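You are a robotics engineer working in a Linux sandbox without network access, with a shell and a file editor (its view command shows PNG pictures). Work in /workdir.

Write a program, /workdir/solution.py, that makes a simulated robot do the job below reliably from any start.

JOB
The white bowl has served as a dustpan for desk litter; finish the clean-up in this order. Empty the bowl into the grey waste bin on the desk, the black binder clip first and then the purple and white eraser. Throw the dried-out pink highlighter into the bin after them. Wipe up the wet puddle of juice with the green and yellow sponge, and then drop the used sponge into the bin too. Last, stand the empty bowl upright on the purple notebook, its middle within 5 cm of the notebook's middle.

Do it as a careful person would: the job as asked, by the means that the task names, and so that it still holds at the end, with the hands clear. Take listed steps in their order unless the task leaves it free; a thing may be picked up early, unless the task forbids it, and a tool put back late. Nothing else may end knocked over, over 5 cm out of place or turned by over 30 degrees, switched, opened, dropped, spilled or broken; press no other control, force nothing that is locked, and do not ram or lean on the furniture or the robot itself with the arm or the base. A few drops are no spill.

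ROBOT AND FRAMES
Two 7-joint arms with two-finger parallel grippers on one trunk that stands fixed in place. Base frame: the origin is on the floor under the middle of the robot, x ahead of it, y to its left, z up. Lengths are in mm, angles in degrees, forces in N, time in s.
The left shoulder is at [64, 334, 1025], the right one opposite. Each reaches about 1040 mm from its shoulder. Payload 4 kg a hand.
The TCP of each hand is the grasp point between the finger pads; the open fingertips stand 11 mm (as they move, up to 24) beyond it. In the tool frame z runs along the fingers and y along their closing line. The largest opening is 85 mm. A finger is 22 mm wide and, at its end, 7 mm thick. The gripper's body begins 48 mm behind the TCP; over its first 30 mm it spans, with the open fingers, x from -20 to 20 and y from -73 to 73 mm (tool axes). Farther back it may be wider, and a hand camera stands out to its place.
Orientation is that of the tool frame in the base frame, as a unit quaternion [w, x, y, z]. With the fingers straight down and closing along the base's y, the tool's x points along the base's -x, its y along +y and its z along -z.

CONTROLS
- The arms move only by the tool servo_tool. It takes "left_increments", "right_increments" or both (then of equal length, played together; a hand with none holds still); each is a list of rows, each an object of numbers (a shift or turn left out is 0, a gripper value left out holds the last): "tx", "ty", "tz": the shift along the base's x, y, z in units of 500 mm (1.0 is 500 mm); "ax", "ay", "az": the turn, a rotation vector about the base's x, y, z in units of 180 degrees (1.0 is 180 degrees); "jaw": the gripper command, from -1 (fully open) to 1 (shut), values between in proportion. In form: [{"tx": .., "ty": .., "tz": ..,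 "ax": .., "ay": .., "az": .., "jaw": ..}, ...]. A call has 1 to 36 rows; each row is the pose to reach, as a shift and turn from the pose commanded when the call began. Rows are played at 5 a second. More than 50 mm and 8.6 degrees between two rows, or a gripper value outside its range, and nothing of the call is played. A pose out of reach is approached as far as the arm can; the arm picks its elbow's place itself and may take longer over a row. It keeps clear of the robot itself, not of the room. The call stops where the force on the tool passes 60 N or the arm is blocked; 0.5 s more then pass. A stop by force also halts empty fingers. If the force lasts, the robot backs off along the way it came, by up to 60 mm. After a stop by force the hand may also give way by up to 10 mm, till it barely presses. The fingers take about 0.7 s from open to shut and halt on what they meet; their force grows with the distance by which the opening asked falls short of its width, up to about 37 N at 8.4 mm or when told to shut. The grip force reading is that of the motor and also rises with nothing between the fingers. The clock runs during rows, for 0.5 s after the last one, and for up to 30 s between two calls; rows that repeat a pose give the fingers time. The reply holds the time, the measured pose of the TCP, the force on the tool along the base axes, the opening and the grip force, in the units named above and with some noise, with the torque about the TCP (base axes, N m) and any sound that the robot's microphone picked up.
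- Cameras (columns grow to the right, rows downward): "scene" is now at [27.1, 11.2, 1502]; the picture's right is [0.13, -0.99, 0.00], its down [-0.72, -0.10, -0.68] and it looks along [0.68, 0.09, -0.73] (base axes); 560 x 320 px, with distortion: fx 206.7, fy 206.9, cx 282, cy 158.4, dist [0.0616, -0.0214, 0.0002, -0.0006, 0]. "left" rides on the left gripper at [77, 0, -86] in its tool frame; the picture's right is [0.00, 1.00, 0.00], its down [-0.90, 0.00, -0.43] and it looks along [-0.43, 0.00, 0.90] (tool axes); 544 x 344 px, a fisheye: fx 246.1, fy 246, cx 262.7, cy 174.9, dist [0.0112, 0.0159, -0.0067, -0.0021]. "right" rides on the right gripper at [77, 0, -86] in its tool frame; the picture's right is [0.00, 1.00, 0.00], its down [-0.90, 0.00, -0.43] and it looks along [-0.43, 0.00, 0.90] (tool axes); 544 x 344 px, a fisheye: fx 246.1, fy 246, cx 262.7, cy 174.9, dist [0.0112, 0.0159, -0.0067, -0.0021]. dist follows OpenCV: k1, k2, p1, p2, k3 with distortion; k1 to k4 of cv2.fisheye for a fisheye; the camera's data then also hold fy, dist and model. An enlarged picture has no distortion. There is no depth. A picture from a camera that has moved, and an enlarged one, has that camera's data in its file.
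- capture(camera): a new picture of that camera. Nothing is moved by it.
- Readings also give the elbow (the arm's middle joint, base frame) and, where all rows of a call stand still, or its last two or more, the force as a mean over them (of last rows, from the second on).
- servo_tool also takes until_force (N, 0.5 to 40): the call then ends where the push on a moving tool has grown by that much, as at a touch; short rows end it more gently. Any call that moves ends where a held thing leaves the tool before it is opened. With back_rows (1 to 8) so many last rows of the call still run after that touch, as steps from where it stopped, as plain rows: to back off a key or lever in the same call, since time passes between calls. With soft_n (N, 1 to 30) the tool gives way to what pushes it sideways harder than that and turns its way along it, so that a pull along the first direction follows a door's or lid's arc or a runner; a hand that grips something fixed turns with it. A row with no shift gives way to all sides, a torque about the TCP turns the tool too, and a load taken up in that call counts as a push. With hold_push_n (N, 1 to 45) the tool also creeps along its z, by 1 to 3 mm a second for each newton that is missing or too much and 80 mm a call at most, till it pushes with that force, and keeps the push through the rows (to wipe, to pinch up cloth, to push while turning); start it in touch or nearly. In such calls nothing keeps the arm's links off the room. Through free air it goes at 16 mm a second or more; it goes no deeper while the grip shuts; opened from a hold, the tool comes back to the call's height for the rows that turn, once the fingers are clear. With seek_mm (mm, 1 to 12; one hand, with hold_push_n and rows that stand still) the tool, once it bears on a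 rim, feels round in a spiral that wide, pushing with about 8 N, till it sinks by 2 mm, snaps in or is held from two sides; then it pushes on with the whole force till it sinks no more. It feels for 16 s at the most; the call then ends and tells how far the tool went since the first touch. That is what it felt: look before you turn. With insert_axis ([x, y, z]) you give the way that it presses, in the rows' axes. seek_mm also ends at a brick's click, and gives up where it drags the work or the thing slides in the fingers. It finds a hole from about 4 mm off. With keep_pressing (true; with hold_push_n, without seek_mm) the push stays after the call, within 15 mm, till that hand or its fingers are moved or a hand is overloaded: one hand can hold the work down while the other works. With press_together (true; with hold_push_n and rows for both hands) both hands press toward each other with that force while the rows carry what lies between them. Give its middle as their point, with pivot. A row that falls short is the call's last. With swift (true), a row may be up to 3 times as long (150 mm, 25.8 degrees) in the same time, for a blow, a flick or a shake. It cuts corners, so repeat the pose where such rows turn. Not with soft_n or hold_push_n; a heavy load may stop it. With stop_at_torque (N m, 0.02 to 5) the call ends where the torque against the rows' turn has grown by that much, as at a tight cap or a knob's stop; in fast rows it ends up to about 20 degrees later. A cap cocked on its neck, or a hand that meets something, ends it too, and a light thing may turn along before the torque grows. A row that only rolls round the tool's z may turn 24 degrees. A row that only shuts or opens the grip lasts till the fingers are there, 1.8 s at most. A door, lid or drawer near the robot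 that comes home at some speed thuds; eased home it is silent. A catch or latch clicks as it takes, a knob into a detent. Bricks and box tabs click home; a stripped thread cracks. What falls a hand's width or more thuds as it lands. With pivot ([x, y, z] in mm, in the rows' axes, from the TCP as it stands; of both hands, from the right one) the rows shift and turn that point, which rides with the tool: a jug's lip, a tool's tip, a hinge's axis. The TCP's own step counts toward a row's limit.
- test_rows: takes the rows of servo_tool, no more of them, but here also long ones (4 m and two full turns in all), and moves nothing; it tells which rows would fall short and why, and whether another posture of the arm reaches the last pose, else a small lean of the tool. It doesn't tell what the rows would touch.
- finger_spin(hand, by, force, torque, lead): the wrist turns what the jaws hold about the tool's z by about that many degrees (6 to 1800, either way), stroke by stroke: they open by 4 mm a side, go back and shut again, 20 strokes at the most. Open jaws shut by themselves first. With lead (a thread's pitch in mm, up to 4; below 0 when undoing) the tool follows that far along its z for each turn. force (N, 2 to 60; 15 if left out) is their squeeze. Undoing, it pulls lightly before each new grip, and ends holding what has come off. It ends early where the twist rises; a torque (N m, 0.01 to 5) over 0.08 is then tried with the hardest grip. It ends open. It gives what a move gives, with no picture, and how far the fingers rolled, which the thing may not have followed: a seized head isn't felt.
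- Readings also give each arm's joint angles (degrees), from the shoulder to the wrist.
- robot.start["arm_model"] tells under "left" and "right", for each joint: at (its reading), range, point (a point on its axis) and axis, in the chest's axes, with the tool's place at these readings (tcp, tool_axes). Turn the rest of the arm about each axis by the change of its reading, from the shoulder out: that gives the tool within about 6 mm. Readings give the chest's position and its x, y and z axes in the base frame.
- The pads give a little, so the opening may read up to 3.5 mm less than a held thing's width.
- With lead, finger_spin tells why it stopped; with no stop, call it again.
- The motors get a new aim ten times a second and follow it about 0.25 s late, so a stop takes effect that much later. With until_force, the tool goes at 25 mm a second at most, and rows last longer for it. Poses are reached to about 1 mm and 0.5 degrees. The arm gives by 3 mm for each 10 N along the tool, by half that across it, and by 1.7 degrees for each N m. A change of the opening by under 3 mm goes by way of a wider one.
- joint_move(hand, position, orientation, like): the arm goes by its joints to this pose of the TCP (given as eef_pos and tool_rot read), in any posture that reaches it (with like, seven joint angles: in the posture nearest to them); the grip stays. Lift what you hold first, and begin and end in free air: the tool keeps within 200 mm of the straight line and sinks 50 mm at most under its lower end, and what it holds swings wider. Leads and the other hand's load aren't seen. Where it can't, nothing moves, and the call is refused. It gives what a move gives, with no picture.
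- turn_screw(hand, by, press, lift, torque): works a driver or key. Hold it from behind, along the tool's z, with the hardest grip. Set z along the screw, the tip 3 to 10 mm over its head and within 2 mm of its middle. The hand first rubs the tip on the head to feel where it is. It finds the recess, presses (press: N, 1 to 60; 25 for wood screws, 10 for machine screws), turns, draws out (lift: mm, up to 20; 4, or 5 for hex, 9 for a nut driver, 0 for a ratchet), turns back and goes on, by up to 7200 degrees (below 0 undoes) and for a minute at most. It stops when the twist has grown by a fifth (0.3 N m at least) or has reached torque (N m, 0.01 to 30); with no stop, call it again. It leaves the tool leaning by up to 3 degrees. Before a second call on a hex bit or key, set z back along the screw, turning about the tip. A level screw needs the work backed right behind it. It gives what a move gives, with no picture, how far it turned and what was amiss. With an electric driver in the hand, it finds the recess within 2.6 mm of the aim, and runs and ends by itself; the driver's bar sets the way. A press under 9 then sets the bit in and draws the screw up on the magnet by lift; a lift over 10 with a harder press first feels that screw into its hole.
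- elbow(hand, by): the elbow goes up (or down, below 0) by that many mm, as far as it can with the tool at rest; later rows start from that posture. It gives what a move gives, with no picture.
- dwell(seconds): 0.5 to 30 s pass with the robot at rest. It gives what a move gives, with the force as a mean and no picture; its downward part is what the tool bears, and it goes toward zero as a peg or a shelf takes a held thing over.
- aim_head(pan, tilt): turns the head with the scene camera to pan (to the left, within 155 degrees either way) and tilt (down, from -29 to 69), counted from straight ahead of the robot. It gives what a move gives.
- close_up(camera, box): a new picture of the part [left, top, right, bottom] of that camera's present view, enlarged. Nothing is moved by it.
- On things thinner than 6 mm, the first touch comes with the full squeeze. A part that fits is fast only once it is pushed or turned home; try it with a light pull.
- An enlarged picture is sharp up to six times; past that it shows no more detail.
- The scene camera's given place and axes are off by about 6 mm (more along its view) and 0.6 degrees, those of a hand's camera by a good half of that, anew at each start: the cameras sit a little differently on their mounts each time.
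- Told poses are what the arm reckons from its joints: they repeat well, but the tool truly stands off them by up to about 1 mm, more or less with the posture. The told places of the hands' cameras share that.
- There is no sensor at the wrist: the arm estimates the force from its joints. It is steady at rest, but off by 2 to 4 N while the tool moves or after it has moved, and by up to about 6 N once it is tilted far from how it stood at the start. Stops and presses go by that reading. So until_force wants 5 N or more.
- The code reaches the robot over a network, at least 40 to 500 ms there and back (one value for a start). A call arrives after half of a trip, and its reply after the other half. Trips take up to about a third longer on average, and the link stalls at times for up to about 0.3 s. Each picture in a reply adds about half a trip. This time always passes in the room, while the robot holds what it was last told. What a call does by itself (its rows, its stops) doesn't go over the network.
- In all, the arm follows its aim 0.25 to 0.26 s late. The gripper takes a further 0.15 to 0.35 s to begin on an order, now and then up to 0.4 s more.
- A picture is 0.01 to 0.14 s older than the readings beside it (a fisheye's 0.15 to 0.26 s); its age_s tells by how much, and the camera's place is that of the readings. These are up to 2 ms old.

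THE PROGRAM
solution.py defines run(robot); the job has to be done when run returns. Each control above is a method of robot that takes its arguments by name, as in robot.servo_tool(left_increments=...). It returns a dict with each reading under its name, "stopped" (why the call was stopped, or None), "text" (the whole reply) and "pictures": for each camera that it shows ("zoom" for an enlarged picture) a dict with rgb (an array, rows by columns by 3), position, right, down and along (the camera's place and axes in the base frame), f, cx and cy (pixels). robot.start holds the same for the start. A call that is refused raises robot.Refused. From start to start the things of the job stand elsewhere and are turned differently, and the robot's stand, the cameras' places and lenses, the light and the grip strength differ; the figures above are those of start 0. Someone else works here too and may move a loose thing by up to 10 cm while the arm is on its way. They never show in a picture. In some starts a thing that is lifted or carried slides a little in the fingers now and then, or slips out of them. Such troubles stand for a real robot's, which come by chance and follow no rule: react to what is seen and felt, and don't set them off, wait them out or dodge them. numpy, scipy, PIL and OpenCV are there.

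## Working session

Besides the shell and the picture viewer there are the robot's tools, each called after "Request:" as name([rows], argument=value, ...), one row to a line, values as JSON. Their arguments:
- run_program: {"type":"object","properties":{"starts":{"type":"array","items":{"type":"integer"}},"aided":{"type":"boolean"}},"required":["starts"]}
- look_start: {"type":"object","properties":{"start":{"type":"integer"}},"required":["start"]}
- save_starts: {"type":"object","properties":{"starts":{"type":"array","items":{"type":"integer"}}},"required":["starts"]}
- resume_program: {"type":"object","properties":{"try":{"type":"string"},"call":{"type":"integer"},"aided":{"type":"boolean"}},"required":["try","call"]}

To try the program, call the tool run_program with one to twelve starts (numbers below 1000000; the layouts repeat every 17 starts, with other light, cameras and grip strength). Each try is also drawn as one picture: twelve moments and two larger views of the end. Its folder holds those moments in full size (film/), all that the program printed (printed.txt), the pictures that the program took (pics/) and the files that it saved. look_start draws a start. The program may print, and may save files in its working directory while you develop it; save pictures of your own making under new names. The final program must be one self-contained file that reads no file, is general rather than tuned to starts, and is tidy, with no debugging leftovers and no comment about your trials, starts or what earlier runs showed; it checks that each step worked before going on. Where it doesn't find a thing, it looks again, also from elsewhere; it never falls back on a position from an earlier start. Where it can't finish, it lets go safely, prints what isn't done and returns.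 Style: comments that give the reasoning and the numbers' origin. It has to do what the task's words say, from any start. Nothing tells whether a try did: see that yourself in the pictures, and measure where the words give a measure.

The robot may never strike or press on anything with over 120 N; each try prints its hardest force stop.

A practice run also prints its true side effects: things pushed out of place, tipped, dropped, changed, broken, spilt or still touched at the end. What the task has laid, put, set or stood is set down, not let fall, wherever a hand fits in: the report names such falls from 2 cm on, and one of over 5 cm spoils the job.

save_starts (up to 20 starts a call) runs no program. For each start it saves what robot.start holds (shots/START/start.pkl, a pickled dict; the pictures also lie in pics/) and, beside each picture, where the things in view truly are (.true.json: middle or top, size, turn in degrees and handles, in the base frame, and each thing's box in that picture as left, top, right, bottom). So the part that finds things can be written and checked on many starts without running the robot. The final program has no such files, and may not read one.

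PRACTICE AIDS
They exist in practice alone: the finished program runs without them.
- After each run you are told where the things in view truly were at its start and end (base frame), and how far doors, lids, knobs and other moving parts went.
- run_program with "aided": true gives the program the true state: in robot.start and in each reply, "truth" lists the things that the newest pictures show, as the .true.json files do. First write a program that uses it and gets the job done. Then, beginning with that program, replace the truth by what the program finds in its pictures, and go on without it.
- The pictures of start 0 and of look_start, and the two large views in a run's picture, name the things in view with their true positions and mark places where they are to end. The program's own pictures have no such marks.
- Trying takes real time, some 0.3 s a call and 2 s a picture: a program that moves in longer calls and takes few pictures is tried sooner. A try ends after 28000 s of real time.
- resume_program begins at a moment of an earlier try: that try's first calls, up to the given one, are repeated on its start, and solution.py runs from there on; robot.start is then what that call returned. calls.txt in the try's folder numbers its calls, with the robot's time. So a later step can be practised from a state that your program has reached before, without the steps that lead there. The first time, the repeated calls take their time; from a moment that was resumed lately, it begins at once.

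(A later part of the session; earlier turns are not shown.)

View /workdir/view/a.png

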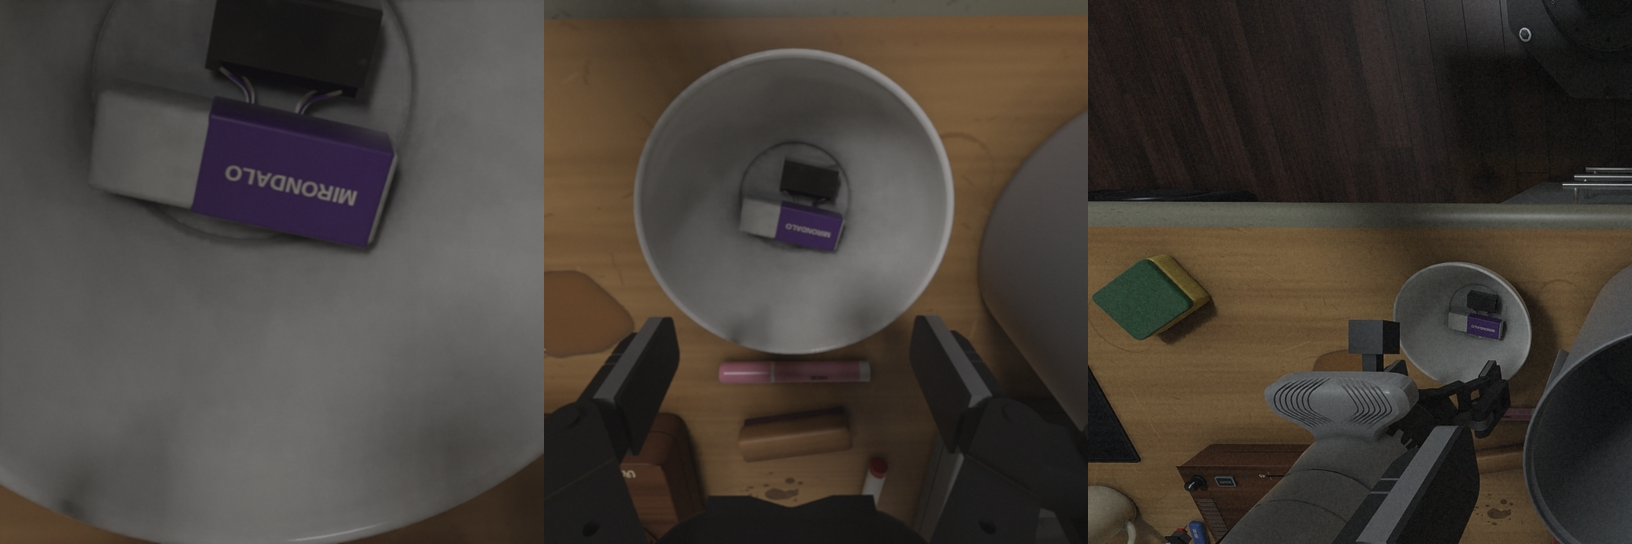

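```bash
cd /workdir; cat > explib.py <<'E'
import numpy as np, cv2, time, pickle
from scipy.spatial.transform import Rotation as Rot
def q2R(q): return Rot.from_quat([q[1],q[2],q[3],q[0]]).as_matrix()
DOWN=np.diag([-1.,1,-1])
def rz(a): return Rot.from_euler('z',a,degrees=True).as_matrix()
def rv(ax,a): return Rot.from_rotvec(np.array(ax,float)/np.linalg.norm(ax)*np.radians(a)).as_matrix()
def jaw(w): return float(np.clip(1-2*w/85,-1,1))
def tip(w): return 11+np.sqrt(57.1**2-(37.6-(85-w)/2)**2)-43
class X:
    def __init__(s,robot): s.r=robot; s.last=robot.start; s.T={}; s.upd(robot.start)
    def upd(s,r):
        if 'left_eef_pos' in r: s.last=r
        for t in r.get('truth',[]): s.T[t['name']]=t
        return r
    def pose(s,h): return np.array(s.last[h+'_eef_pos'],float),q2R(s.last[h+'_tool_rot'])
    def rows(s,h,way,step=40,astep=7.5):
        p0,R0=s.pose(h); rows=[]; pa,Ra=p0,R0
        for p,R in way:
            p=pa if p is None else np.array(p,float); R=Ra if R is None else R
            w=Rot.from_matrix(R@Ra.T).as_rotvec()
            n=max(1,int(np.ceil(max(np.linalg.norm(p-pa)/step,np.degrees(np.linalg.norm(w))/astep))))
            for k in range(1,n+1):
                d=(pa+(p-pa)*k/n-p0)/500; a=Rot.from_matrix(Rot.from_rotvec(w*k/n).as_matrix()@Ra@R0.T).as_rotvec()/np.pi
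                rows.append(dict(tx=d[0],ty=d[1],tz=d[2],ax=a[0],ay=a[1],az=a[2]))
            pa,Ra=p,R
        return [{k:float(v) for k,v in r.items()} for r in rows]
    def path(s,h,way,w=None,step=40,astep=7.5,hold=1,**kw):
        rows=s.rows(h,way,step,astep); rows+=[dict(rows[-1]) for _ in range(hold)]
        if w is not None:
            for r in rows: r['jaw']=jaw(w)
        r=s.upd(s.r.servo_tool(**{h+'_increments':rows[:36]},**kw)); s.say(h)
        if len(rows)>36 and len(way)==1: return s.path(h,way,w,step,astep,hold,**kw)
        return r
    def go(s,h,p=None,R=None,**kw): return s.path(h,[(p,R)],**kw)
    def grip(s,h,w,n=3):
        r=s.upd(s.r.servo_tool(**{h+'_increments':[dict(jaw=jaw(w))]*n})); s.say(h); return r
    def say(s,h):
        r=s.last; extra=[l for l in r['text'].split('\n') if not l.startswith(('left_','right_','chest','head','clock'))]
        print(r['clock'],h,r[h+'_eef_pos'],'F',r[h+'_contact_force'],'w',r[h+'_gripper_width'],r[h+'_finger_force'],'q',r[h+'_joint angles'],r['stopped'],extra)
    def cap(s,c): return s.upd(s.r.capture(camera=c))['pictures'][c]
    def zoom(s,c,box): return s.upd(s.r.close_up(camera=c,box=[int(b) for b in box]))['pictures']['zoom']
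    def tr(s,*names):
        for n in names: print('   ',{k:v for k,v in s.T[n].items() if k not in('size','box')})
E
cat explib.py > solution.py; cat >> solution.py <<'E'
def run(robot):
    x=X(robot)
    # left camera looks horizontally along -y at the right hand
    x.go('left',[420,330,1230])
    x.go('right',[450,-200,1150],DOWN@np.eye(3))
    RL=rv([1,0,0],-90)@rz(90)@DOWN
    RL=rv([1,0,0],-65)@rz(-90)@DOWN
    print(RL)
    x.go('left',[450,200,1230],rz(-90)@DOWN)
    x.go('left',[450,200,1230],RL)
    out=[]
    for yaw,w in [(0,85),(90,85),(90,45),(90,10)]:
        x.go('right',[450,-200,1150],rz(yaw)@DOWN,w=w,hold=4)
        p=x.zoom('left',[140,40,400,300]); out.append((x.pose('right'),w,p))
    pickle.dump(out,open('hand.pkl','wb'))
    x.go('left',[450,330,1230],DOWN)
    x.go('right',[330,-330,1150],DOWN,w=85)
    b=x.T['cereal bowl']['centre']
    R=rz(90)@rv([0,1,0],-55)@DOWN
    x.go('right',[b[0]-20,b[1]-200,1000],R)
    x.go('right',[b[0]-20,b[1]-170,850],R)
    p=x.cap('right')
    z=x.zoom('right',[140,40,400,300])
    pickle.dump((p,z,x.T),open('bowl.pkl','wb'))
E
```

```text
(no output)
```

Request:
run_program(starts=[0], aided=true)

```text
start 0: the program ran to its end; ended at 31 s after 18 calls; force stops 0; side effects: sponge was laid on the spill, not wiped over it; picture: runs/003_start0/film.png
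truly, at the start (base frame, mm): binder clip middle [494.0, -123.0, 766.0], turned -102.0 degrees; waste bin middle [525.0, 100.0, 885.0], turned -90.0 degrees; eraser middle [506.0, -130.0, 770.0], turned -103.0 degrees; highlighter middle [640.0, -130.0, 758.0], turned -90.0 degrees; sponge middle [476.0, -508.0, 766.0]; cereal bowl middle [494.0, -128.0, 784.0], turned 168.0 degrees; notebook middle [550.0, 412.0, 756.0], turned 160.0 degrees
truly, at the end (base frame, mm): binder clip middle [494.0, -123.0, 766.0], turned -102.0 degrees; waste bin middle [525.0, 100.0, 885.0], turned -90.0 degrees; eraser middle [506.0, -130.0, 770.0], turned -103.0 degrees; highlighter middle [640.0, -130.0, 758.0], turned -90.0 degrees; sponge middle [476.0, -508.0, 766.0]; cereal bowl middle [494.0, -128.0, 784.0], turned 168.0 degrees; notebook middle [550.0, 412.0, 756.0], turned 160.0 degrees; speed switch middle [712.0, -395.0, 806.0], slid to 0.0 (shut 0.0, open 30.0); record player start key middle [720.0, -485.0, 802.0], slid to -0.0 (shut 0.0, open 2.0); record player volume knob middle [720.0, -522.0, 808.0], turned to -140.0 degrees (shut -140.0, open 140.0); velvet record brush middle [710.0, -130.0, 763.0], turned -80.0 degrees; platter middle [828.0, -350.0, 807.0], turned to -0.0 degrees (shut 0.0, open 360.0)
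truly, parts that move: speed switch slides from 0 (shut) to 30 (open) mm: 0 at the start, 0 to 0 on the way, 0 at the end; record player start key slides from 0 (shut) to 2 (open) mm: -0 at the start, -0 to -0 on the way, -0 at the end; record player volume knob turns from -140 (shut) to 140 (open) degrees: -140 at the start, -140 to -140 on the way, -140 at the end; platter turns from 0 (shut) to 360 (open) degrees: -0 at the start, -0 to -0 on the way, -0 at the end
] None ['left hand out of reach, approached as far as the arm can: row 11 (row 11: joint 3, 7 at its end (1 is at the shoulder); short by 6.0 mm and 7.0 degrees)', "left joints allow a turn about the tool's z of: [0.0, -360.0]"]
11.6 right [450.0, -199.8, 1150.1] F [0.1, -0.3, -0.2] w 85.1 0.0 q [53.2, 16.2, 49.9, 73.2, -12.3, 96.0, 174.3] None ["right joints allow a turn about the tool's z of: [360.0, 0.0]"]
15.6 right [449.9, -199.7, 1148.8] F [-0.3, -0.2, 0.7] w 85.1 0.0 q [-21.6, 48.6, -110.4, 70.9, 52.2, 117.2, 175.6] None ['right hand out of reach, approached as far as the arm can: row 9 (row 9: joint 6, 7 at its end (1 is at the shoulder); short by 1.0 mm and 5.0 degrees)', "right joints allow a turn about the tool's z of: [360.0, 0.0]"]
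17.4 right [448.9, -199.4, 1149.1] F [-0.1, -0.3, 0.4] w 45.1 0.0 q [-21.6, 48.4, -110.3, 70.9, 52.1, 117.2, 175.5] None ['right hand out of reach, approached as far as the arm can: row 1 (row 1: joint 6, 7 at its end (1 is at the shoulder); short by 1.0 mm and 7.0 degrees)', "right joints allow a turn about the tool's z of: [360.0, 0.0]"]
19.2 right [449.0, -199.5, 1147.8] F [-0.2, -0.7, 0.6] w 10.3 0.0 q [-21.6, 48.6, -110.4, 71.1, 52.1, 117.1, 175.9] None ['right hand out of reach, approached as far as the arm can: row 1 (row 1: joint 6, 7 at its end (1 is at the shoulder); short by 1.0 mm and 7.0 degrees)', "right joints allow a turn about the tool's z of: [360.0, 0.0]"]
23.4 left [450.5, 329.6, 1229.8] F [2.1, 0.7, 0.2] w 85.1 0.0 q [-40.5, 30.7, -88.7, 56.5, 34.9, 117.2, 150.0] None ["left joints allow a turn about the tool's z of: [20.0, -350.0]"]
26.1 right [330.3, -330.0, 1150.6] F [0.8, 0.4, 0.0] w 85.1 0.0 q [-67.8, 36.2, -121.7, 91.9, 32.0, 106.4, 130.5] None ["right joints allow a turn about the tool's z of: [350.0, -60.0]"]
29.3 right [441.9, -326.8, 1032.5] F [-0.9, -0.2, 0.0] w 85.1 0.0 q [-42.4, 99.9, -161.1, 103.7, 66.6, 117.6, 175.5] None ['right hand out of reach, approached as far as the arm can: row 12 (row 12: joint 6, 7 at its end (1 is at the shoulder); short by 17.0 mm and 8.0 degrees)', "right joints allow a turn about the tool's z of: [360.0, 0.0]"]
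30.3 right [441.3, -325.0, 1029.7] F [-0.1, -0.1, 0.0] w 85.1 0.0 q [-42.4, 100.5, -161.0, 104.2, 66.7, 117.2, 175.4] None ['right hand out of reach, approached as far as the arm can: row 1 (row 1: joint 6, 7 at its end (1 is at the shoulder); short by 34.0 mm and 4.0 degrees)', "right joints allow a turn about the tool's z of: [360.0, 0.0]"]
```

```bash
cd /workdir; head -12 runs/003_start0/printed.txt | cut -c1-330; ls runs/003_start0 runs/003_start0/pics; python3 -c "
import cv2,numpy as np,pickle
o=pickle.load(open('runs/003_start0/hand.pkl','rb'))
cv2.imwrite('view/a.png',np.hstack([p['rgb'][...,::-1] for _,_,p in o[:3]]))"
```

```text
2.9 left [419.6, 330.1, 1229.9] F [1.8, -0.5, 1.0] w 85.1 0.1 q [-20.9, 10.0, -27.4, 62.6, 4.8, 108.5, 175.4] None ["left joints allow a turn about the tool's z of: [0.0, -360.0]"]
4.7 right [450.1, -199.7, 1149.9] F [-0.6, -0.3, 0.1] w 85.1 0.1 q [54.7, 16.8, 52.6, 73.2, -13.2, 96.4, 175.3] None ["right joints allow a turn about the tool's z of: [360.0, 0.0]"]
[[-2.22044605e-16  1.00000000e+00  0.00000000e+00]
 [ 4.22618262e-01  9.38401050e-17 -9.06307787e-01]
 [-9.06307787e-01 -2.01240755e-16 -4.22618262e-01]]
6.9 left [431.4, 275.3, 1227.7] F [0.7, 0.7, 0.7] w 85.1 0.1 q [-35.5, 31.4, -95.1, 60.0, 36.1, 117.4, 175.3] None ['left hand out of reach, approached as far as the arm can: row 6 (row 6: joint 6, 7 at its end (1 is at the shoulder); short by 11.0 mm and 8.0 degrees)', "left joints allow a turn about the tool's z of: [0.0, -360
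9.8 left [447.1, 205.5, 1230.0] F [0.9, -3.5, -1.5] w 85.1 0.0 q [-21.0, 83.5, -175.5, 87.0, 70.8, 114.9, 175.1] None ['left hand out of reach, approached as far as the arm can: row 11 (row 11: joint 3, 7 at its end (1 is at the shoulder); short by 6.0 mm and 7.0 degrees)', "left joints allow a turn about the tool's z of: [0.0, 
11.6 right [450.0, -199.8, 1150.1] F [0.1, -0.3, -0.2] w 85.1 0.0 q [53.2, 16.2, 49.9, 73.2, -12.3, 96.0, 174.3] None ["right joints allow a turn about the tool's z of: [360.0, 0.0]"]
15.6 right [449.9, -199.7, 1148.8] F [-0.3, -0.2, 0.7] w 85.1 0.0 q [-21.6, 48.6, -110.4, 70.9, 52.2, 117.2, 175.6] None ['right hand out of reach, approached as far as the arm can: row 9 (row 9: joint 6, 7 at its end (1 is at the shoulder); short by 1.0 mm and 5.0 degrees)', "right joints allow a turn about the tool's z of: [36
17.4 right [448.9, -199.4, 1149.1] F [-0.1, -0.3, 0.4] w 45.1 0.0 q [-21.6, 48.4, -110.3, 70.9, 52.1, 117.2, 175.5] None ['right hand out of reach, approached as far as the arm can: row 1 (row 1: joint 6, 7 at its end (1 is at the shoulder); short by 1.0 mm and 7.0 degrees)', "right joints allow a turn about the tool's z of: [36
19.2 right [449.0, -199.5, 1147.8] F [-0.2, -0.7, 0.6] w 10.3 0.0 q [-21.6, 48.6, -110.4, 71.1, 52.1, 117.1, 175.9] None ['right hand out of reach, approached as far as the arm can: row 1 (row 1: joint 6, 7 at its end (1 is at the shoulder); short by 1.0 mm and 7.0 degrees)', "right joints allow a turn about the tool's z of: [36
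23.4 left [450.5, 329.6, 1229.8] F [2.1, 0.7, 0.2] w 85.1 0.0 q [-40.5, 30.7, -88.7, 56.5, 34.9, 117.2, 150.0] None ["left joints allow a turn about the tool's z of: [20.0, -350.0]"]
runs/003_start0:
bowl.pkl
calls.txt
film
film.png
hand.pkl
pics
printed.txt
solution.py

runs/003_start0/pics:
000_left.json
000_left.png
000_right.json
000_right.png
000_scene.json
000_scene.png
007_zoom.json
007_zoom.png
010_zoom.json
010_zoom.png
012_zoom.json
012_zoom.png
014_zoom.json
014_zoom.png
021_right.json
021_right.png
022_zoom.json
022_zoom.png
```

View /workdir/view/a.png

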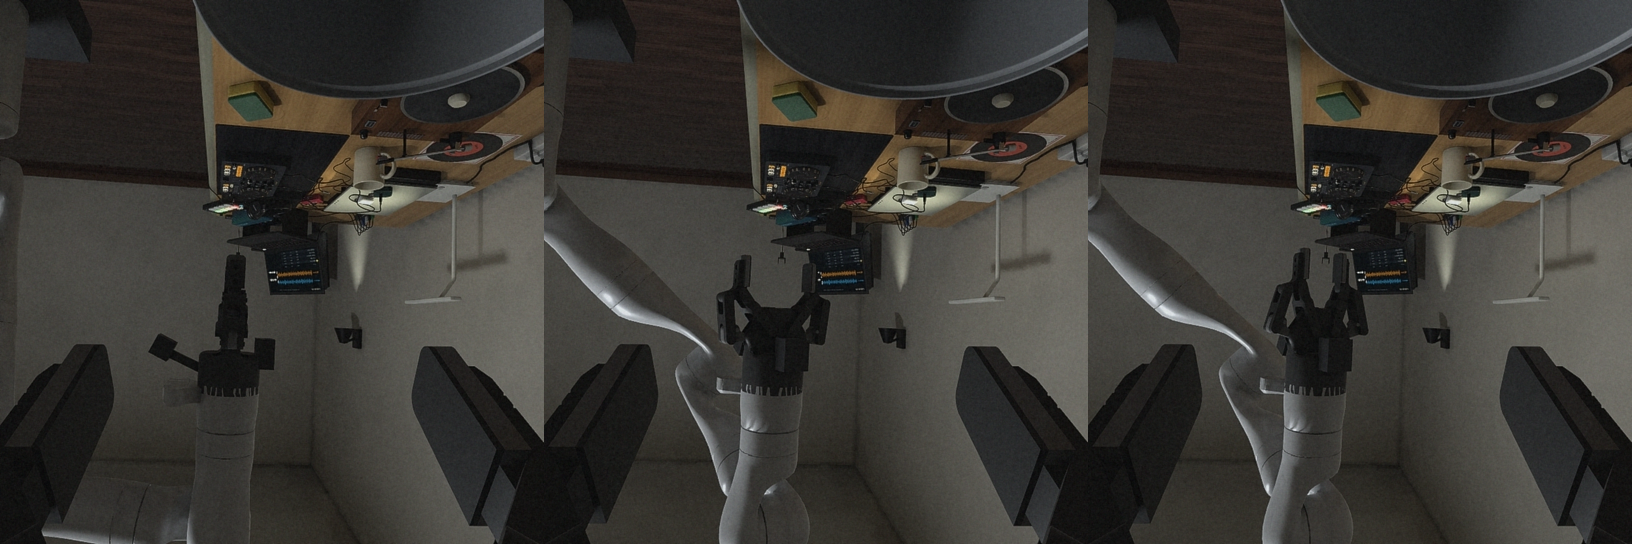

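```bash
cd /workdir; cat > hm.py <<'E'
import cv2,numpy as np,pickle
o=pickle.load(open('runs/003_start0/hand.pkl','rb'))
outs=[]
for i,((p0,R),w,p) in enumerate(o):
    ax=0 if i==0 else 1
    u,v=np.meshgrid(np.arange(-110,110,.5),np.arange(-300,40,.5))
    P=p0+u[...,None]*R[:,ax]+v[...,None]*R[:,2]-p['position']
    z=P@p['along']; X=p['f']*(P@p['right'])/z+p['cx']; Y=p['f']*(P@p['down'])/z+p['cy']
    im=cv2.remap(p['rgb'][...,::-1].copy(),X.astype('f4'),Y.astype('f4'),cv2.INTER_CUBIC)
    im=(255*(im/255.)**.5).astype('u1')
    for a in range(-100,110,20): cv2.line(im,((a+110)*2,0),((a+110)*2,680),(0,255,255) if a==0 else (0,120,0),1); cv2.putText(im,str(a),((a+110)*2-10,675),0,.35,(0,255,255))
    for a in range(-300,40,20): cv2.line(im,(0,(a+300)*2),(440,(a+300)*2),(0,255,255) if a==0 else (0,120,0),1); cv2.putText(im,str(a),(0,(a+300)*2),0,.35,(0,255,255))
    outs.append(im)
cv2.imwrite('view/a.png',np.hstack(outs))
E
python3 hm.py
```

```text
(no output)
```

View /workdir/view/a.png

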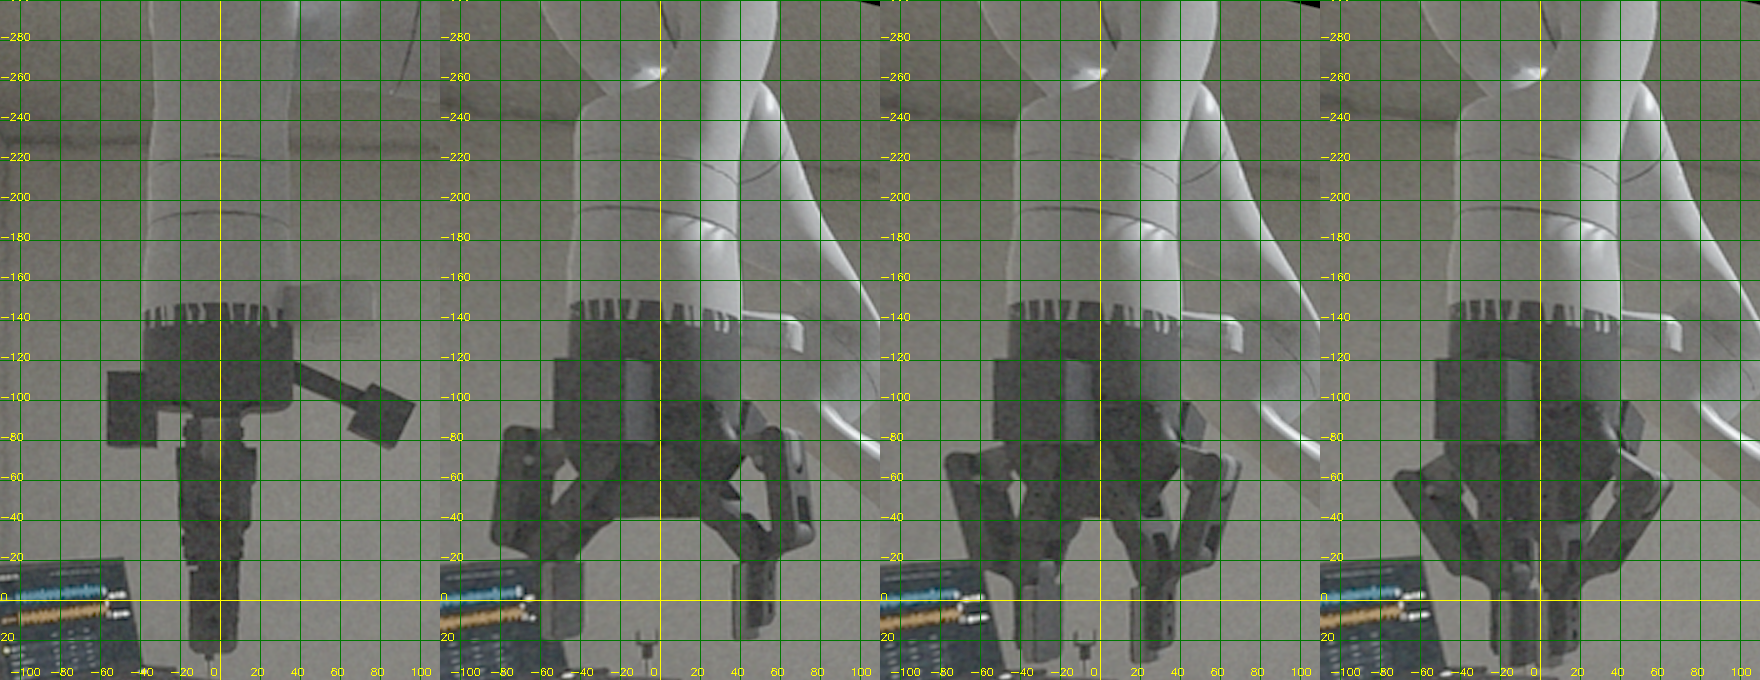

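```bash
cd /workdir; cat explib.py > solution.py; cat >> solution.py <<'E'
def run(robot):
    x=X(robot)
    x.go('left',[300,330,1200],rz(60)@DOWN)
    x.go('right',[400,-330,1150],rz(-90)@DOWN)
    b=np.array(x.T['cereal bowl']['centre'])
    x.go('right',[b[0],b[1]-150,900])
    R=rv([1,0,0],40)@rz(-90)@DOWN
    print(R)
    x.go('right',[b[0],b[1]-150,900],rz(-170)@DOWN)
    x.go('right',[b[0],b[1]-150,900],rz(-270)@DOWN)
    # camera on the -y side, lean further so that it looks nearly level
    out=[]
    R=rv([1,0,0],35)@rz(-270)@DOWN
    x.go('right',[b[0],b[1]-150,830],R)
    z=x.zoom('right',[150,60,380,290]); out.append(z)
    x.go('right',[b[0],b[1]-150,900],rz(-270)@DOWN)
    x.go('right',[b[0],b[1]-40,900],rv([1,0,0],-25)@rz(-270)@DOWN)
    z=x.zoom('right',[150,60,380,290]); out.append(z)
    x.go('right',[b[0],b[1]-60,860],rz(-270)@DOWN)
    z=x.zoom('right',[150,60,380,290]); out.append(z)
    pickle.dump((out,x.T),open('bowl.pkl','wb'))
E
```

```text
(no output)
```

Request:
run_program(starts=[0], aided=true)

```text
start 0: the program ran to its end; ended at 24 s after 12 calls; force stops 0; side effects: sponge was laid on the spill, not wiped over it; picture: runs/004_start0/film.png
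truly, at the start (base frame, mm): binder clip middle [494.0, -123.0, 766.0], turned -102.0 degrees; waste bin middle [525.0, 100.0, 885.0], turned -90.0 degrees; eraser middle [506.0, -130.0, 770.0], turned -103.0 degrees; highlighter middle [640.0, -130.0, 758.0], turned -90.0 degrees; sponge middle [476.0, -508.0, 766.0]; cereal bowl middle [494.0, -128.0, 784.0], turned 168.0 degrees; notebook middle [550.0, 412.0, 756.0], turned 160.0 degrees
truly, at the end (base frame, mm): binder clip middle [494.0, -123.0, 766.0], turned -102.0 degrees; waste bin middle [525.0, 100.0, 885.0], turned -90.0 degrees; eraser middle [506.0, -130.0, 770.0], turned -103.0 degrees; highlighter middle [640.0, -130.0, 758.0], turned -90.0 degrees; sponge middle [476.0, -508.0, 766.0]; cereal bowl middle [494.0, -128.0, 784.0], turned 168.0 degrees; notebook middle [550.0, 412.0, 756.0], turned 160.0 degrees; velvet record brush middle [710.0, -130.0, 763.0], turned -80.0 degrees; tape stop key middle [705.0, 32.0, 793.0], slid to -0.0 (shut 0.0, open 2.0); tape rewind key middle [705.0, 64.0, 793.0], slid to -0.0 (shut 0.0, open 2.0); platter middle [828.0, -350.0, 807.0], turned to -0.0 degrees (shut 0.0, open 360.0); marker pen middle [830.0, -55.0, 759.0], turned -5.0 degrees; record player start key middle [720.0, -485.0, 802.0], slid to -0.0 (shut 0.0, open 2.0); record player middle [820.0, -390.0, 804.0], turned -90.0 degrees; tape recorder lid middle [787.0, 80.0, 807.0], turned to -0.0 degrees (shut 0.0, open 100.0); record player volume knob middle [720.0, -522.0, 808.0], turned to -140.0 degrees (shut -140.0, open 140.0)
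truly, parts that move: record player start key slides from 0 (shut) to 2 (open) mm: -0 at the start, -0 to -0 on the way, -0 at the end; record player volume knob turns from -140 (shut) to 140 (open) degrees: -140 at the start, -140 to -140 on the way, -140 at the end; platter turns from 0 (shut) to 360 (open) degrees: -0 at the start, -0 to -0 on the way, -0 at the end; tonearm turns from 14 (shut) to -2 (open) degrees: 13.9 at the start, 13.9 to 13.9 on the way, 13.9 at the end; tape record key slides from 0 (shut) to 2 (open) mm: -0 at the start, -0 to -0 on the way, -0 at the end; tape recorder lid turns from 0 (shut) to 100 (open) degrees: -0 at the start, -0 to -0 on the way, -0 at the end; top desk drawers desk drawer slides from 0 (shut) to 385 (open) mm: 0 at the start, 0 to 0 on the way, 0 at the end; tape stop key slides from 0 (shut) to 2 (open) mm: -0 at the start, -0 to -0 on the way, -0 at the end
2.4 left [299.7, 330.1, 1200.2] F [1.2, 0.0, 0.4] w 85.1 0.0 q [23.4, -10.1, 17.9, 86.7, 3.1, 103.1, 115.1] None ["left joints allow a turn about the tool's z of: [110.0, -300.0]"]
6.0 right [400.3, -329.6, 1149.8] F [-0.1, 0.0, -0.3] w 85.1 0.1 q [57.9, 4.3, 64.3, 85.3, -3.9, 92.9, 96.3] None ["right joints allow a turn about the tool's z of: [320.0, -80.0]"]
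8.3 right [494.0, -278.6, 900.3] F [-0.3, -0.8, 0.8] w 85.1 0.1 q [42.2, 34.4, 54.4, 102.4, -32.0, 60.2, 114.3] None ["right joints allow a turn about the tool's z of: [320.0, -150.0]"]
[[-2.22044605e-16  1.00000000e+00  0.00000000e+00]
 [ 7.66044443e-01  1.70096036e-16  6.42787610e-01]
 [ 6.42787610e-01  1.42727521e-16 -7.66044443e-01]]
11.4 right [493.9, -277.7, 899.6] F [-0.4, 0.0, 0.0] w 85.1 0.1 q [51.1, 44.5, 74.5, 102.8, -45.9, 69.9, 46.7] None ["right joints allow a turn about the tool's z of: [240.0, -230.0]"]
15.2 right [494.0, -277.8, 900.1] F [0.6, -0.7, 1.2] w 85.1 0.1 q [53.6, 59.4, 93.8, 102.9, -59.6, 86.8, -40.5] None ["right joints allow a turn about the tool's z of: [140.0, -330.0]"]
17.1 right [493.7, -278.5, 830.2] F [0.3, 0.5, 0.0] w 85.1 0.1 q [23.5, 60.4, 68.9, 106.5, -75.2, 97.3, -17.0] None ["right joints allow a turn about the tool's z of: [160.0, -200.0]"]
19.4 right [493.7, -277.8, 900.1] F [0.3, -1.5, -0.4] w 85.1 0.0 q [53.8, 58.6, 92.8, 102.8, -58.7, 85.6, -41.3] None ["right joints allow a turn about the tool's z of: [140.0, -330.0]"]
21.2 right [493.9, -167.4, 899.7] F [-0.1, -0.4, 0.8] w 85.1 0.0 q [72.4, 74.3, 99.3, 87.0, -50.7, 91.6, -70.4] None ["right joints allow a turn about the tool's z of: [110.0, -330.0]"]
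23.4 right [494.8, -188.3, 860.2] F [0.0, -0.4, 0.8] w 85.1 0.1 q [62.1, 64.7, 90.6, 101.3, -64.9, 86.2, -51.4] None ["right joints allow a turn about the tool's z of: [130.0, -340.0]"]
```

```bash
cd /workdir; cat > hm.py <<'E'
import cv2,numpy as np,pickle
o,T=pickle.load(open('runs/004_start0/bowl.pkl','rb'))
p=o[0]; b=np.array(T['cereal bowl']['centre']); b[2]=750
im=cv2.resize((255*(p['rgb'][...,::-1]/255.)**.7).astype('u1'),None,fx=2,fy=2,interpolation=cv2.INTER_CUBIC)
def pr(P):
    P=P-p['position']; z=P@p['along']; return np.c_[p['f']*(P@p['right'])/z+p['cx'],p['f']*(P@p['down'])/z+p['cy']]
t=np.linspace(0,6.283,100)
for r,z in [(75,68),(72,55),(67,42),(60,30),(50,18),(38,8),(32,0)]:
    q=pr(b+np.c_[r*np.cos(t),r*np.sin(t),z+0*t])*2+.5
    for u in q: cv2.circle(im,(int(u[0]),int(u[1])),1,(0,255,0),-1)
cv2.imwrite('view/a.png',np.hstack([im,np.vstack([(255*(q['rgb'][...,::-1]/255.)**.7).astype('u1') for q in o[1:]])]))
E
python3 hm.py
```

```text
(no output)
```

View /workdir/view/a.png

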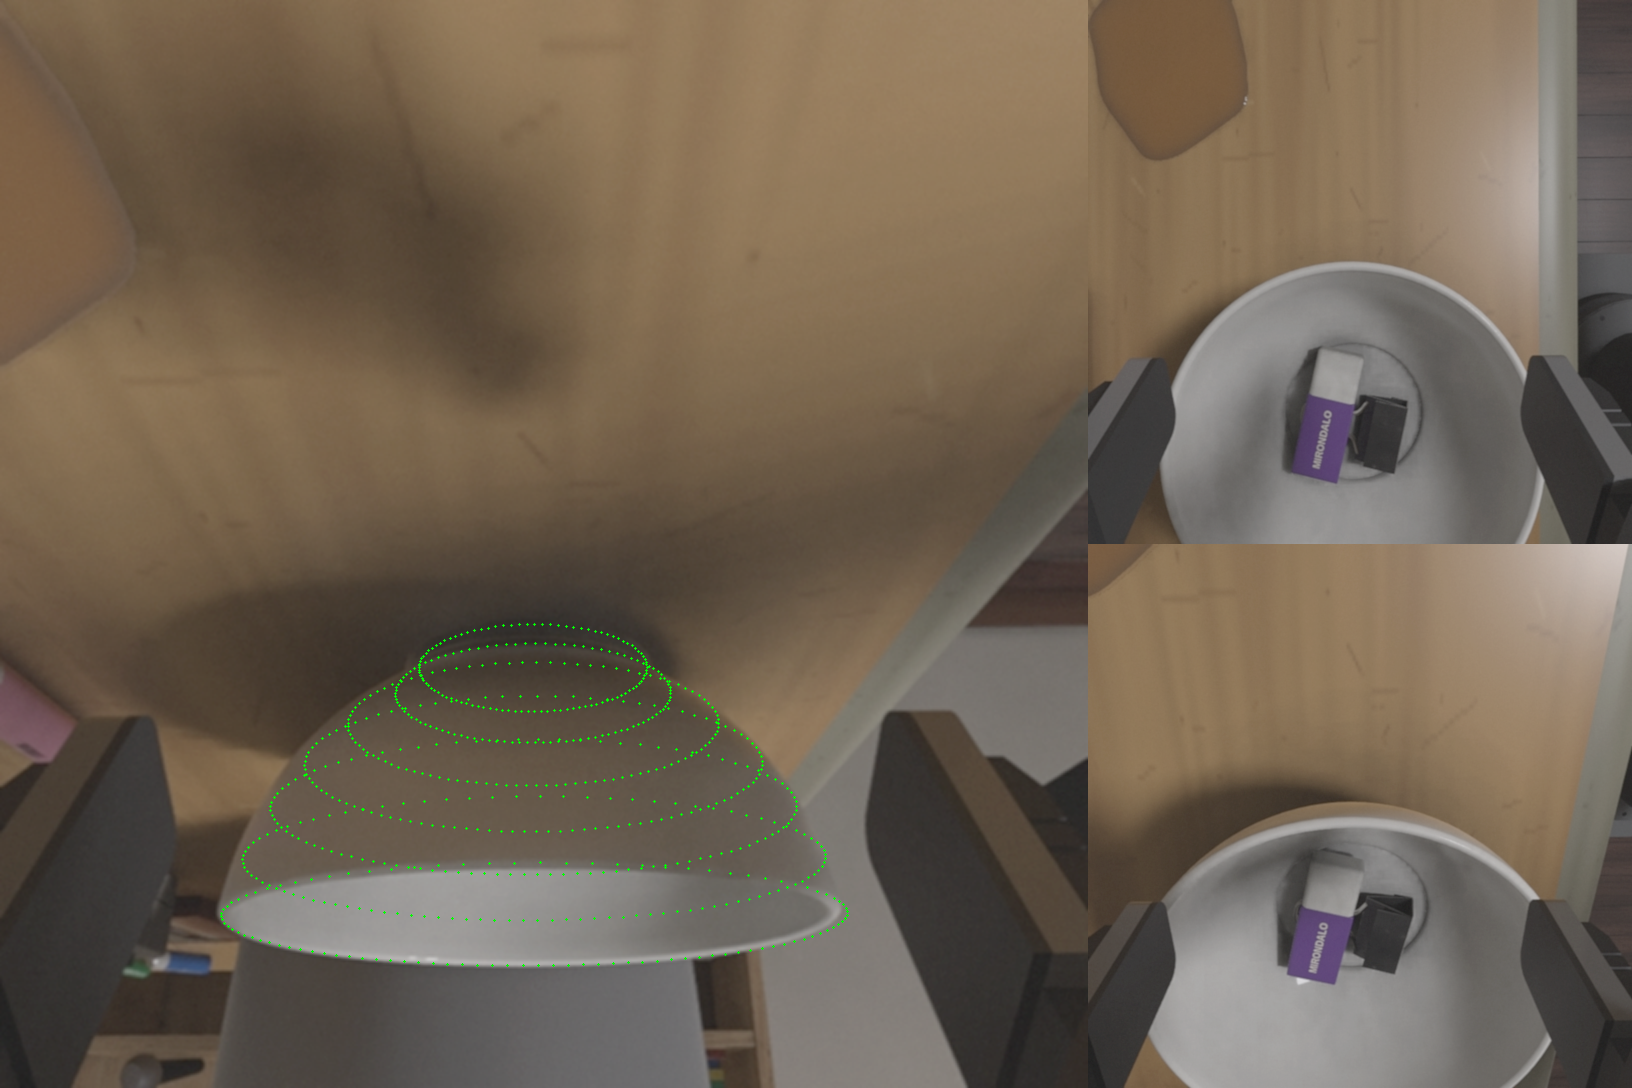

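```bash
cd /workdir; cat explib.py > solution.py; cat >> solution.py <<'E'
def run(robot):
    x=X(robot)
    x.go('left',[330,330,1200],rz(30)@DOWN)
    c=x.T['binder clip']; b=np.array(x.T['cereal bowl']['centre'])
    mode={-102:0,90:1,59:2,-81:3}[int(c['yaw'])]
    a=np.radians(c['yaw']); ex=np.array([np.cos(a),np.sin(a),0]); ey=np.array([-np.sin(a),np.cos(a),0])
    g=np.array(c['centre'])-14*ey
    yaw=c['yaw']+90  # camera on the side away from the eraser
    if yaw>-5: yaw-=180
    if yaw>-5: yaw-=180
    if yaw<-200: yaw+=180
    R=rz(yaw)@DOWN
    x.go('right',[g[0],g[1]-50,1100],rz(yaw/2)@DOWN)
    x.go('right',[g[0],g[1],880],R,w=42)
    x.go('right',[g[0],g[1],820],R)
    x.zoom('right',[170,130,370,330])
    x.go('right',[g[0],g[1],765+tip(42)],R,step=6,until_force=6)
    x.zoom('right',[170,130,370,330]); x.tr('binder clip','eraser','cereal bowl')
    x.grip('right',0,4)
    x.zoom('right',[170,130,370,330]); x.tr('binder clip','eraser','cereal bowl')
    p,R=x.pose('right')
    Z=np.array([0,0,1.])
    if mode==0: way=[(p+Z*10,R),(p+Z*25,R),(p+Z*50,R)]
    if mode==1: way=[(p+Z*7-ey*8,R),(p+Z*18-ey*18,R),(p+Z*35-ey*28,R)]
    if mode==2: way=[(p+Z*10+ey*4,rv(ex,-15)@R),(p+Z*20+ey*10,rv(ex,-30)@R),(p+Z*28+ey*16,rv(ex,-42)@R)]
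    if mode==3: way=[(p+Z*10+ey*4,rv(ex,-15)@R),(p+Z*20+ey*10,rv(ex,-30)@R),(p+Z*28+ey*16,rv(ex,-42)@R)]
    if mode==2: way=[(p+Z*10,R),(p+Z*20,rv(ey,20)@R),(p+Z*30,rv(ey,35)@R)]
    for q,Q in way:
        x.go('right',q,Q,step=5,astep=4); x.cap('right'); x.tr('binder clip','eraser','cereal bowl')
    x.go('right',p+Z*80,R,step=10)
    x.zoom('right',[170,130,370,330]); x.tr('binder clip','eraser','cereal bowl')
E
```

```text
(no output)
```

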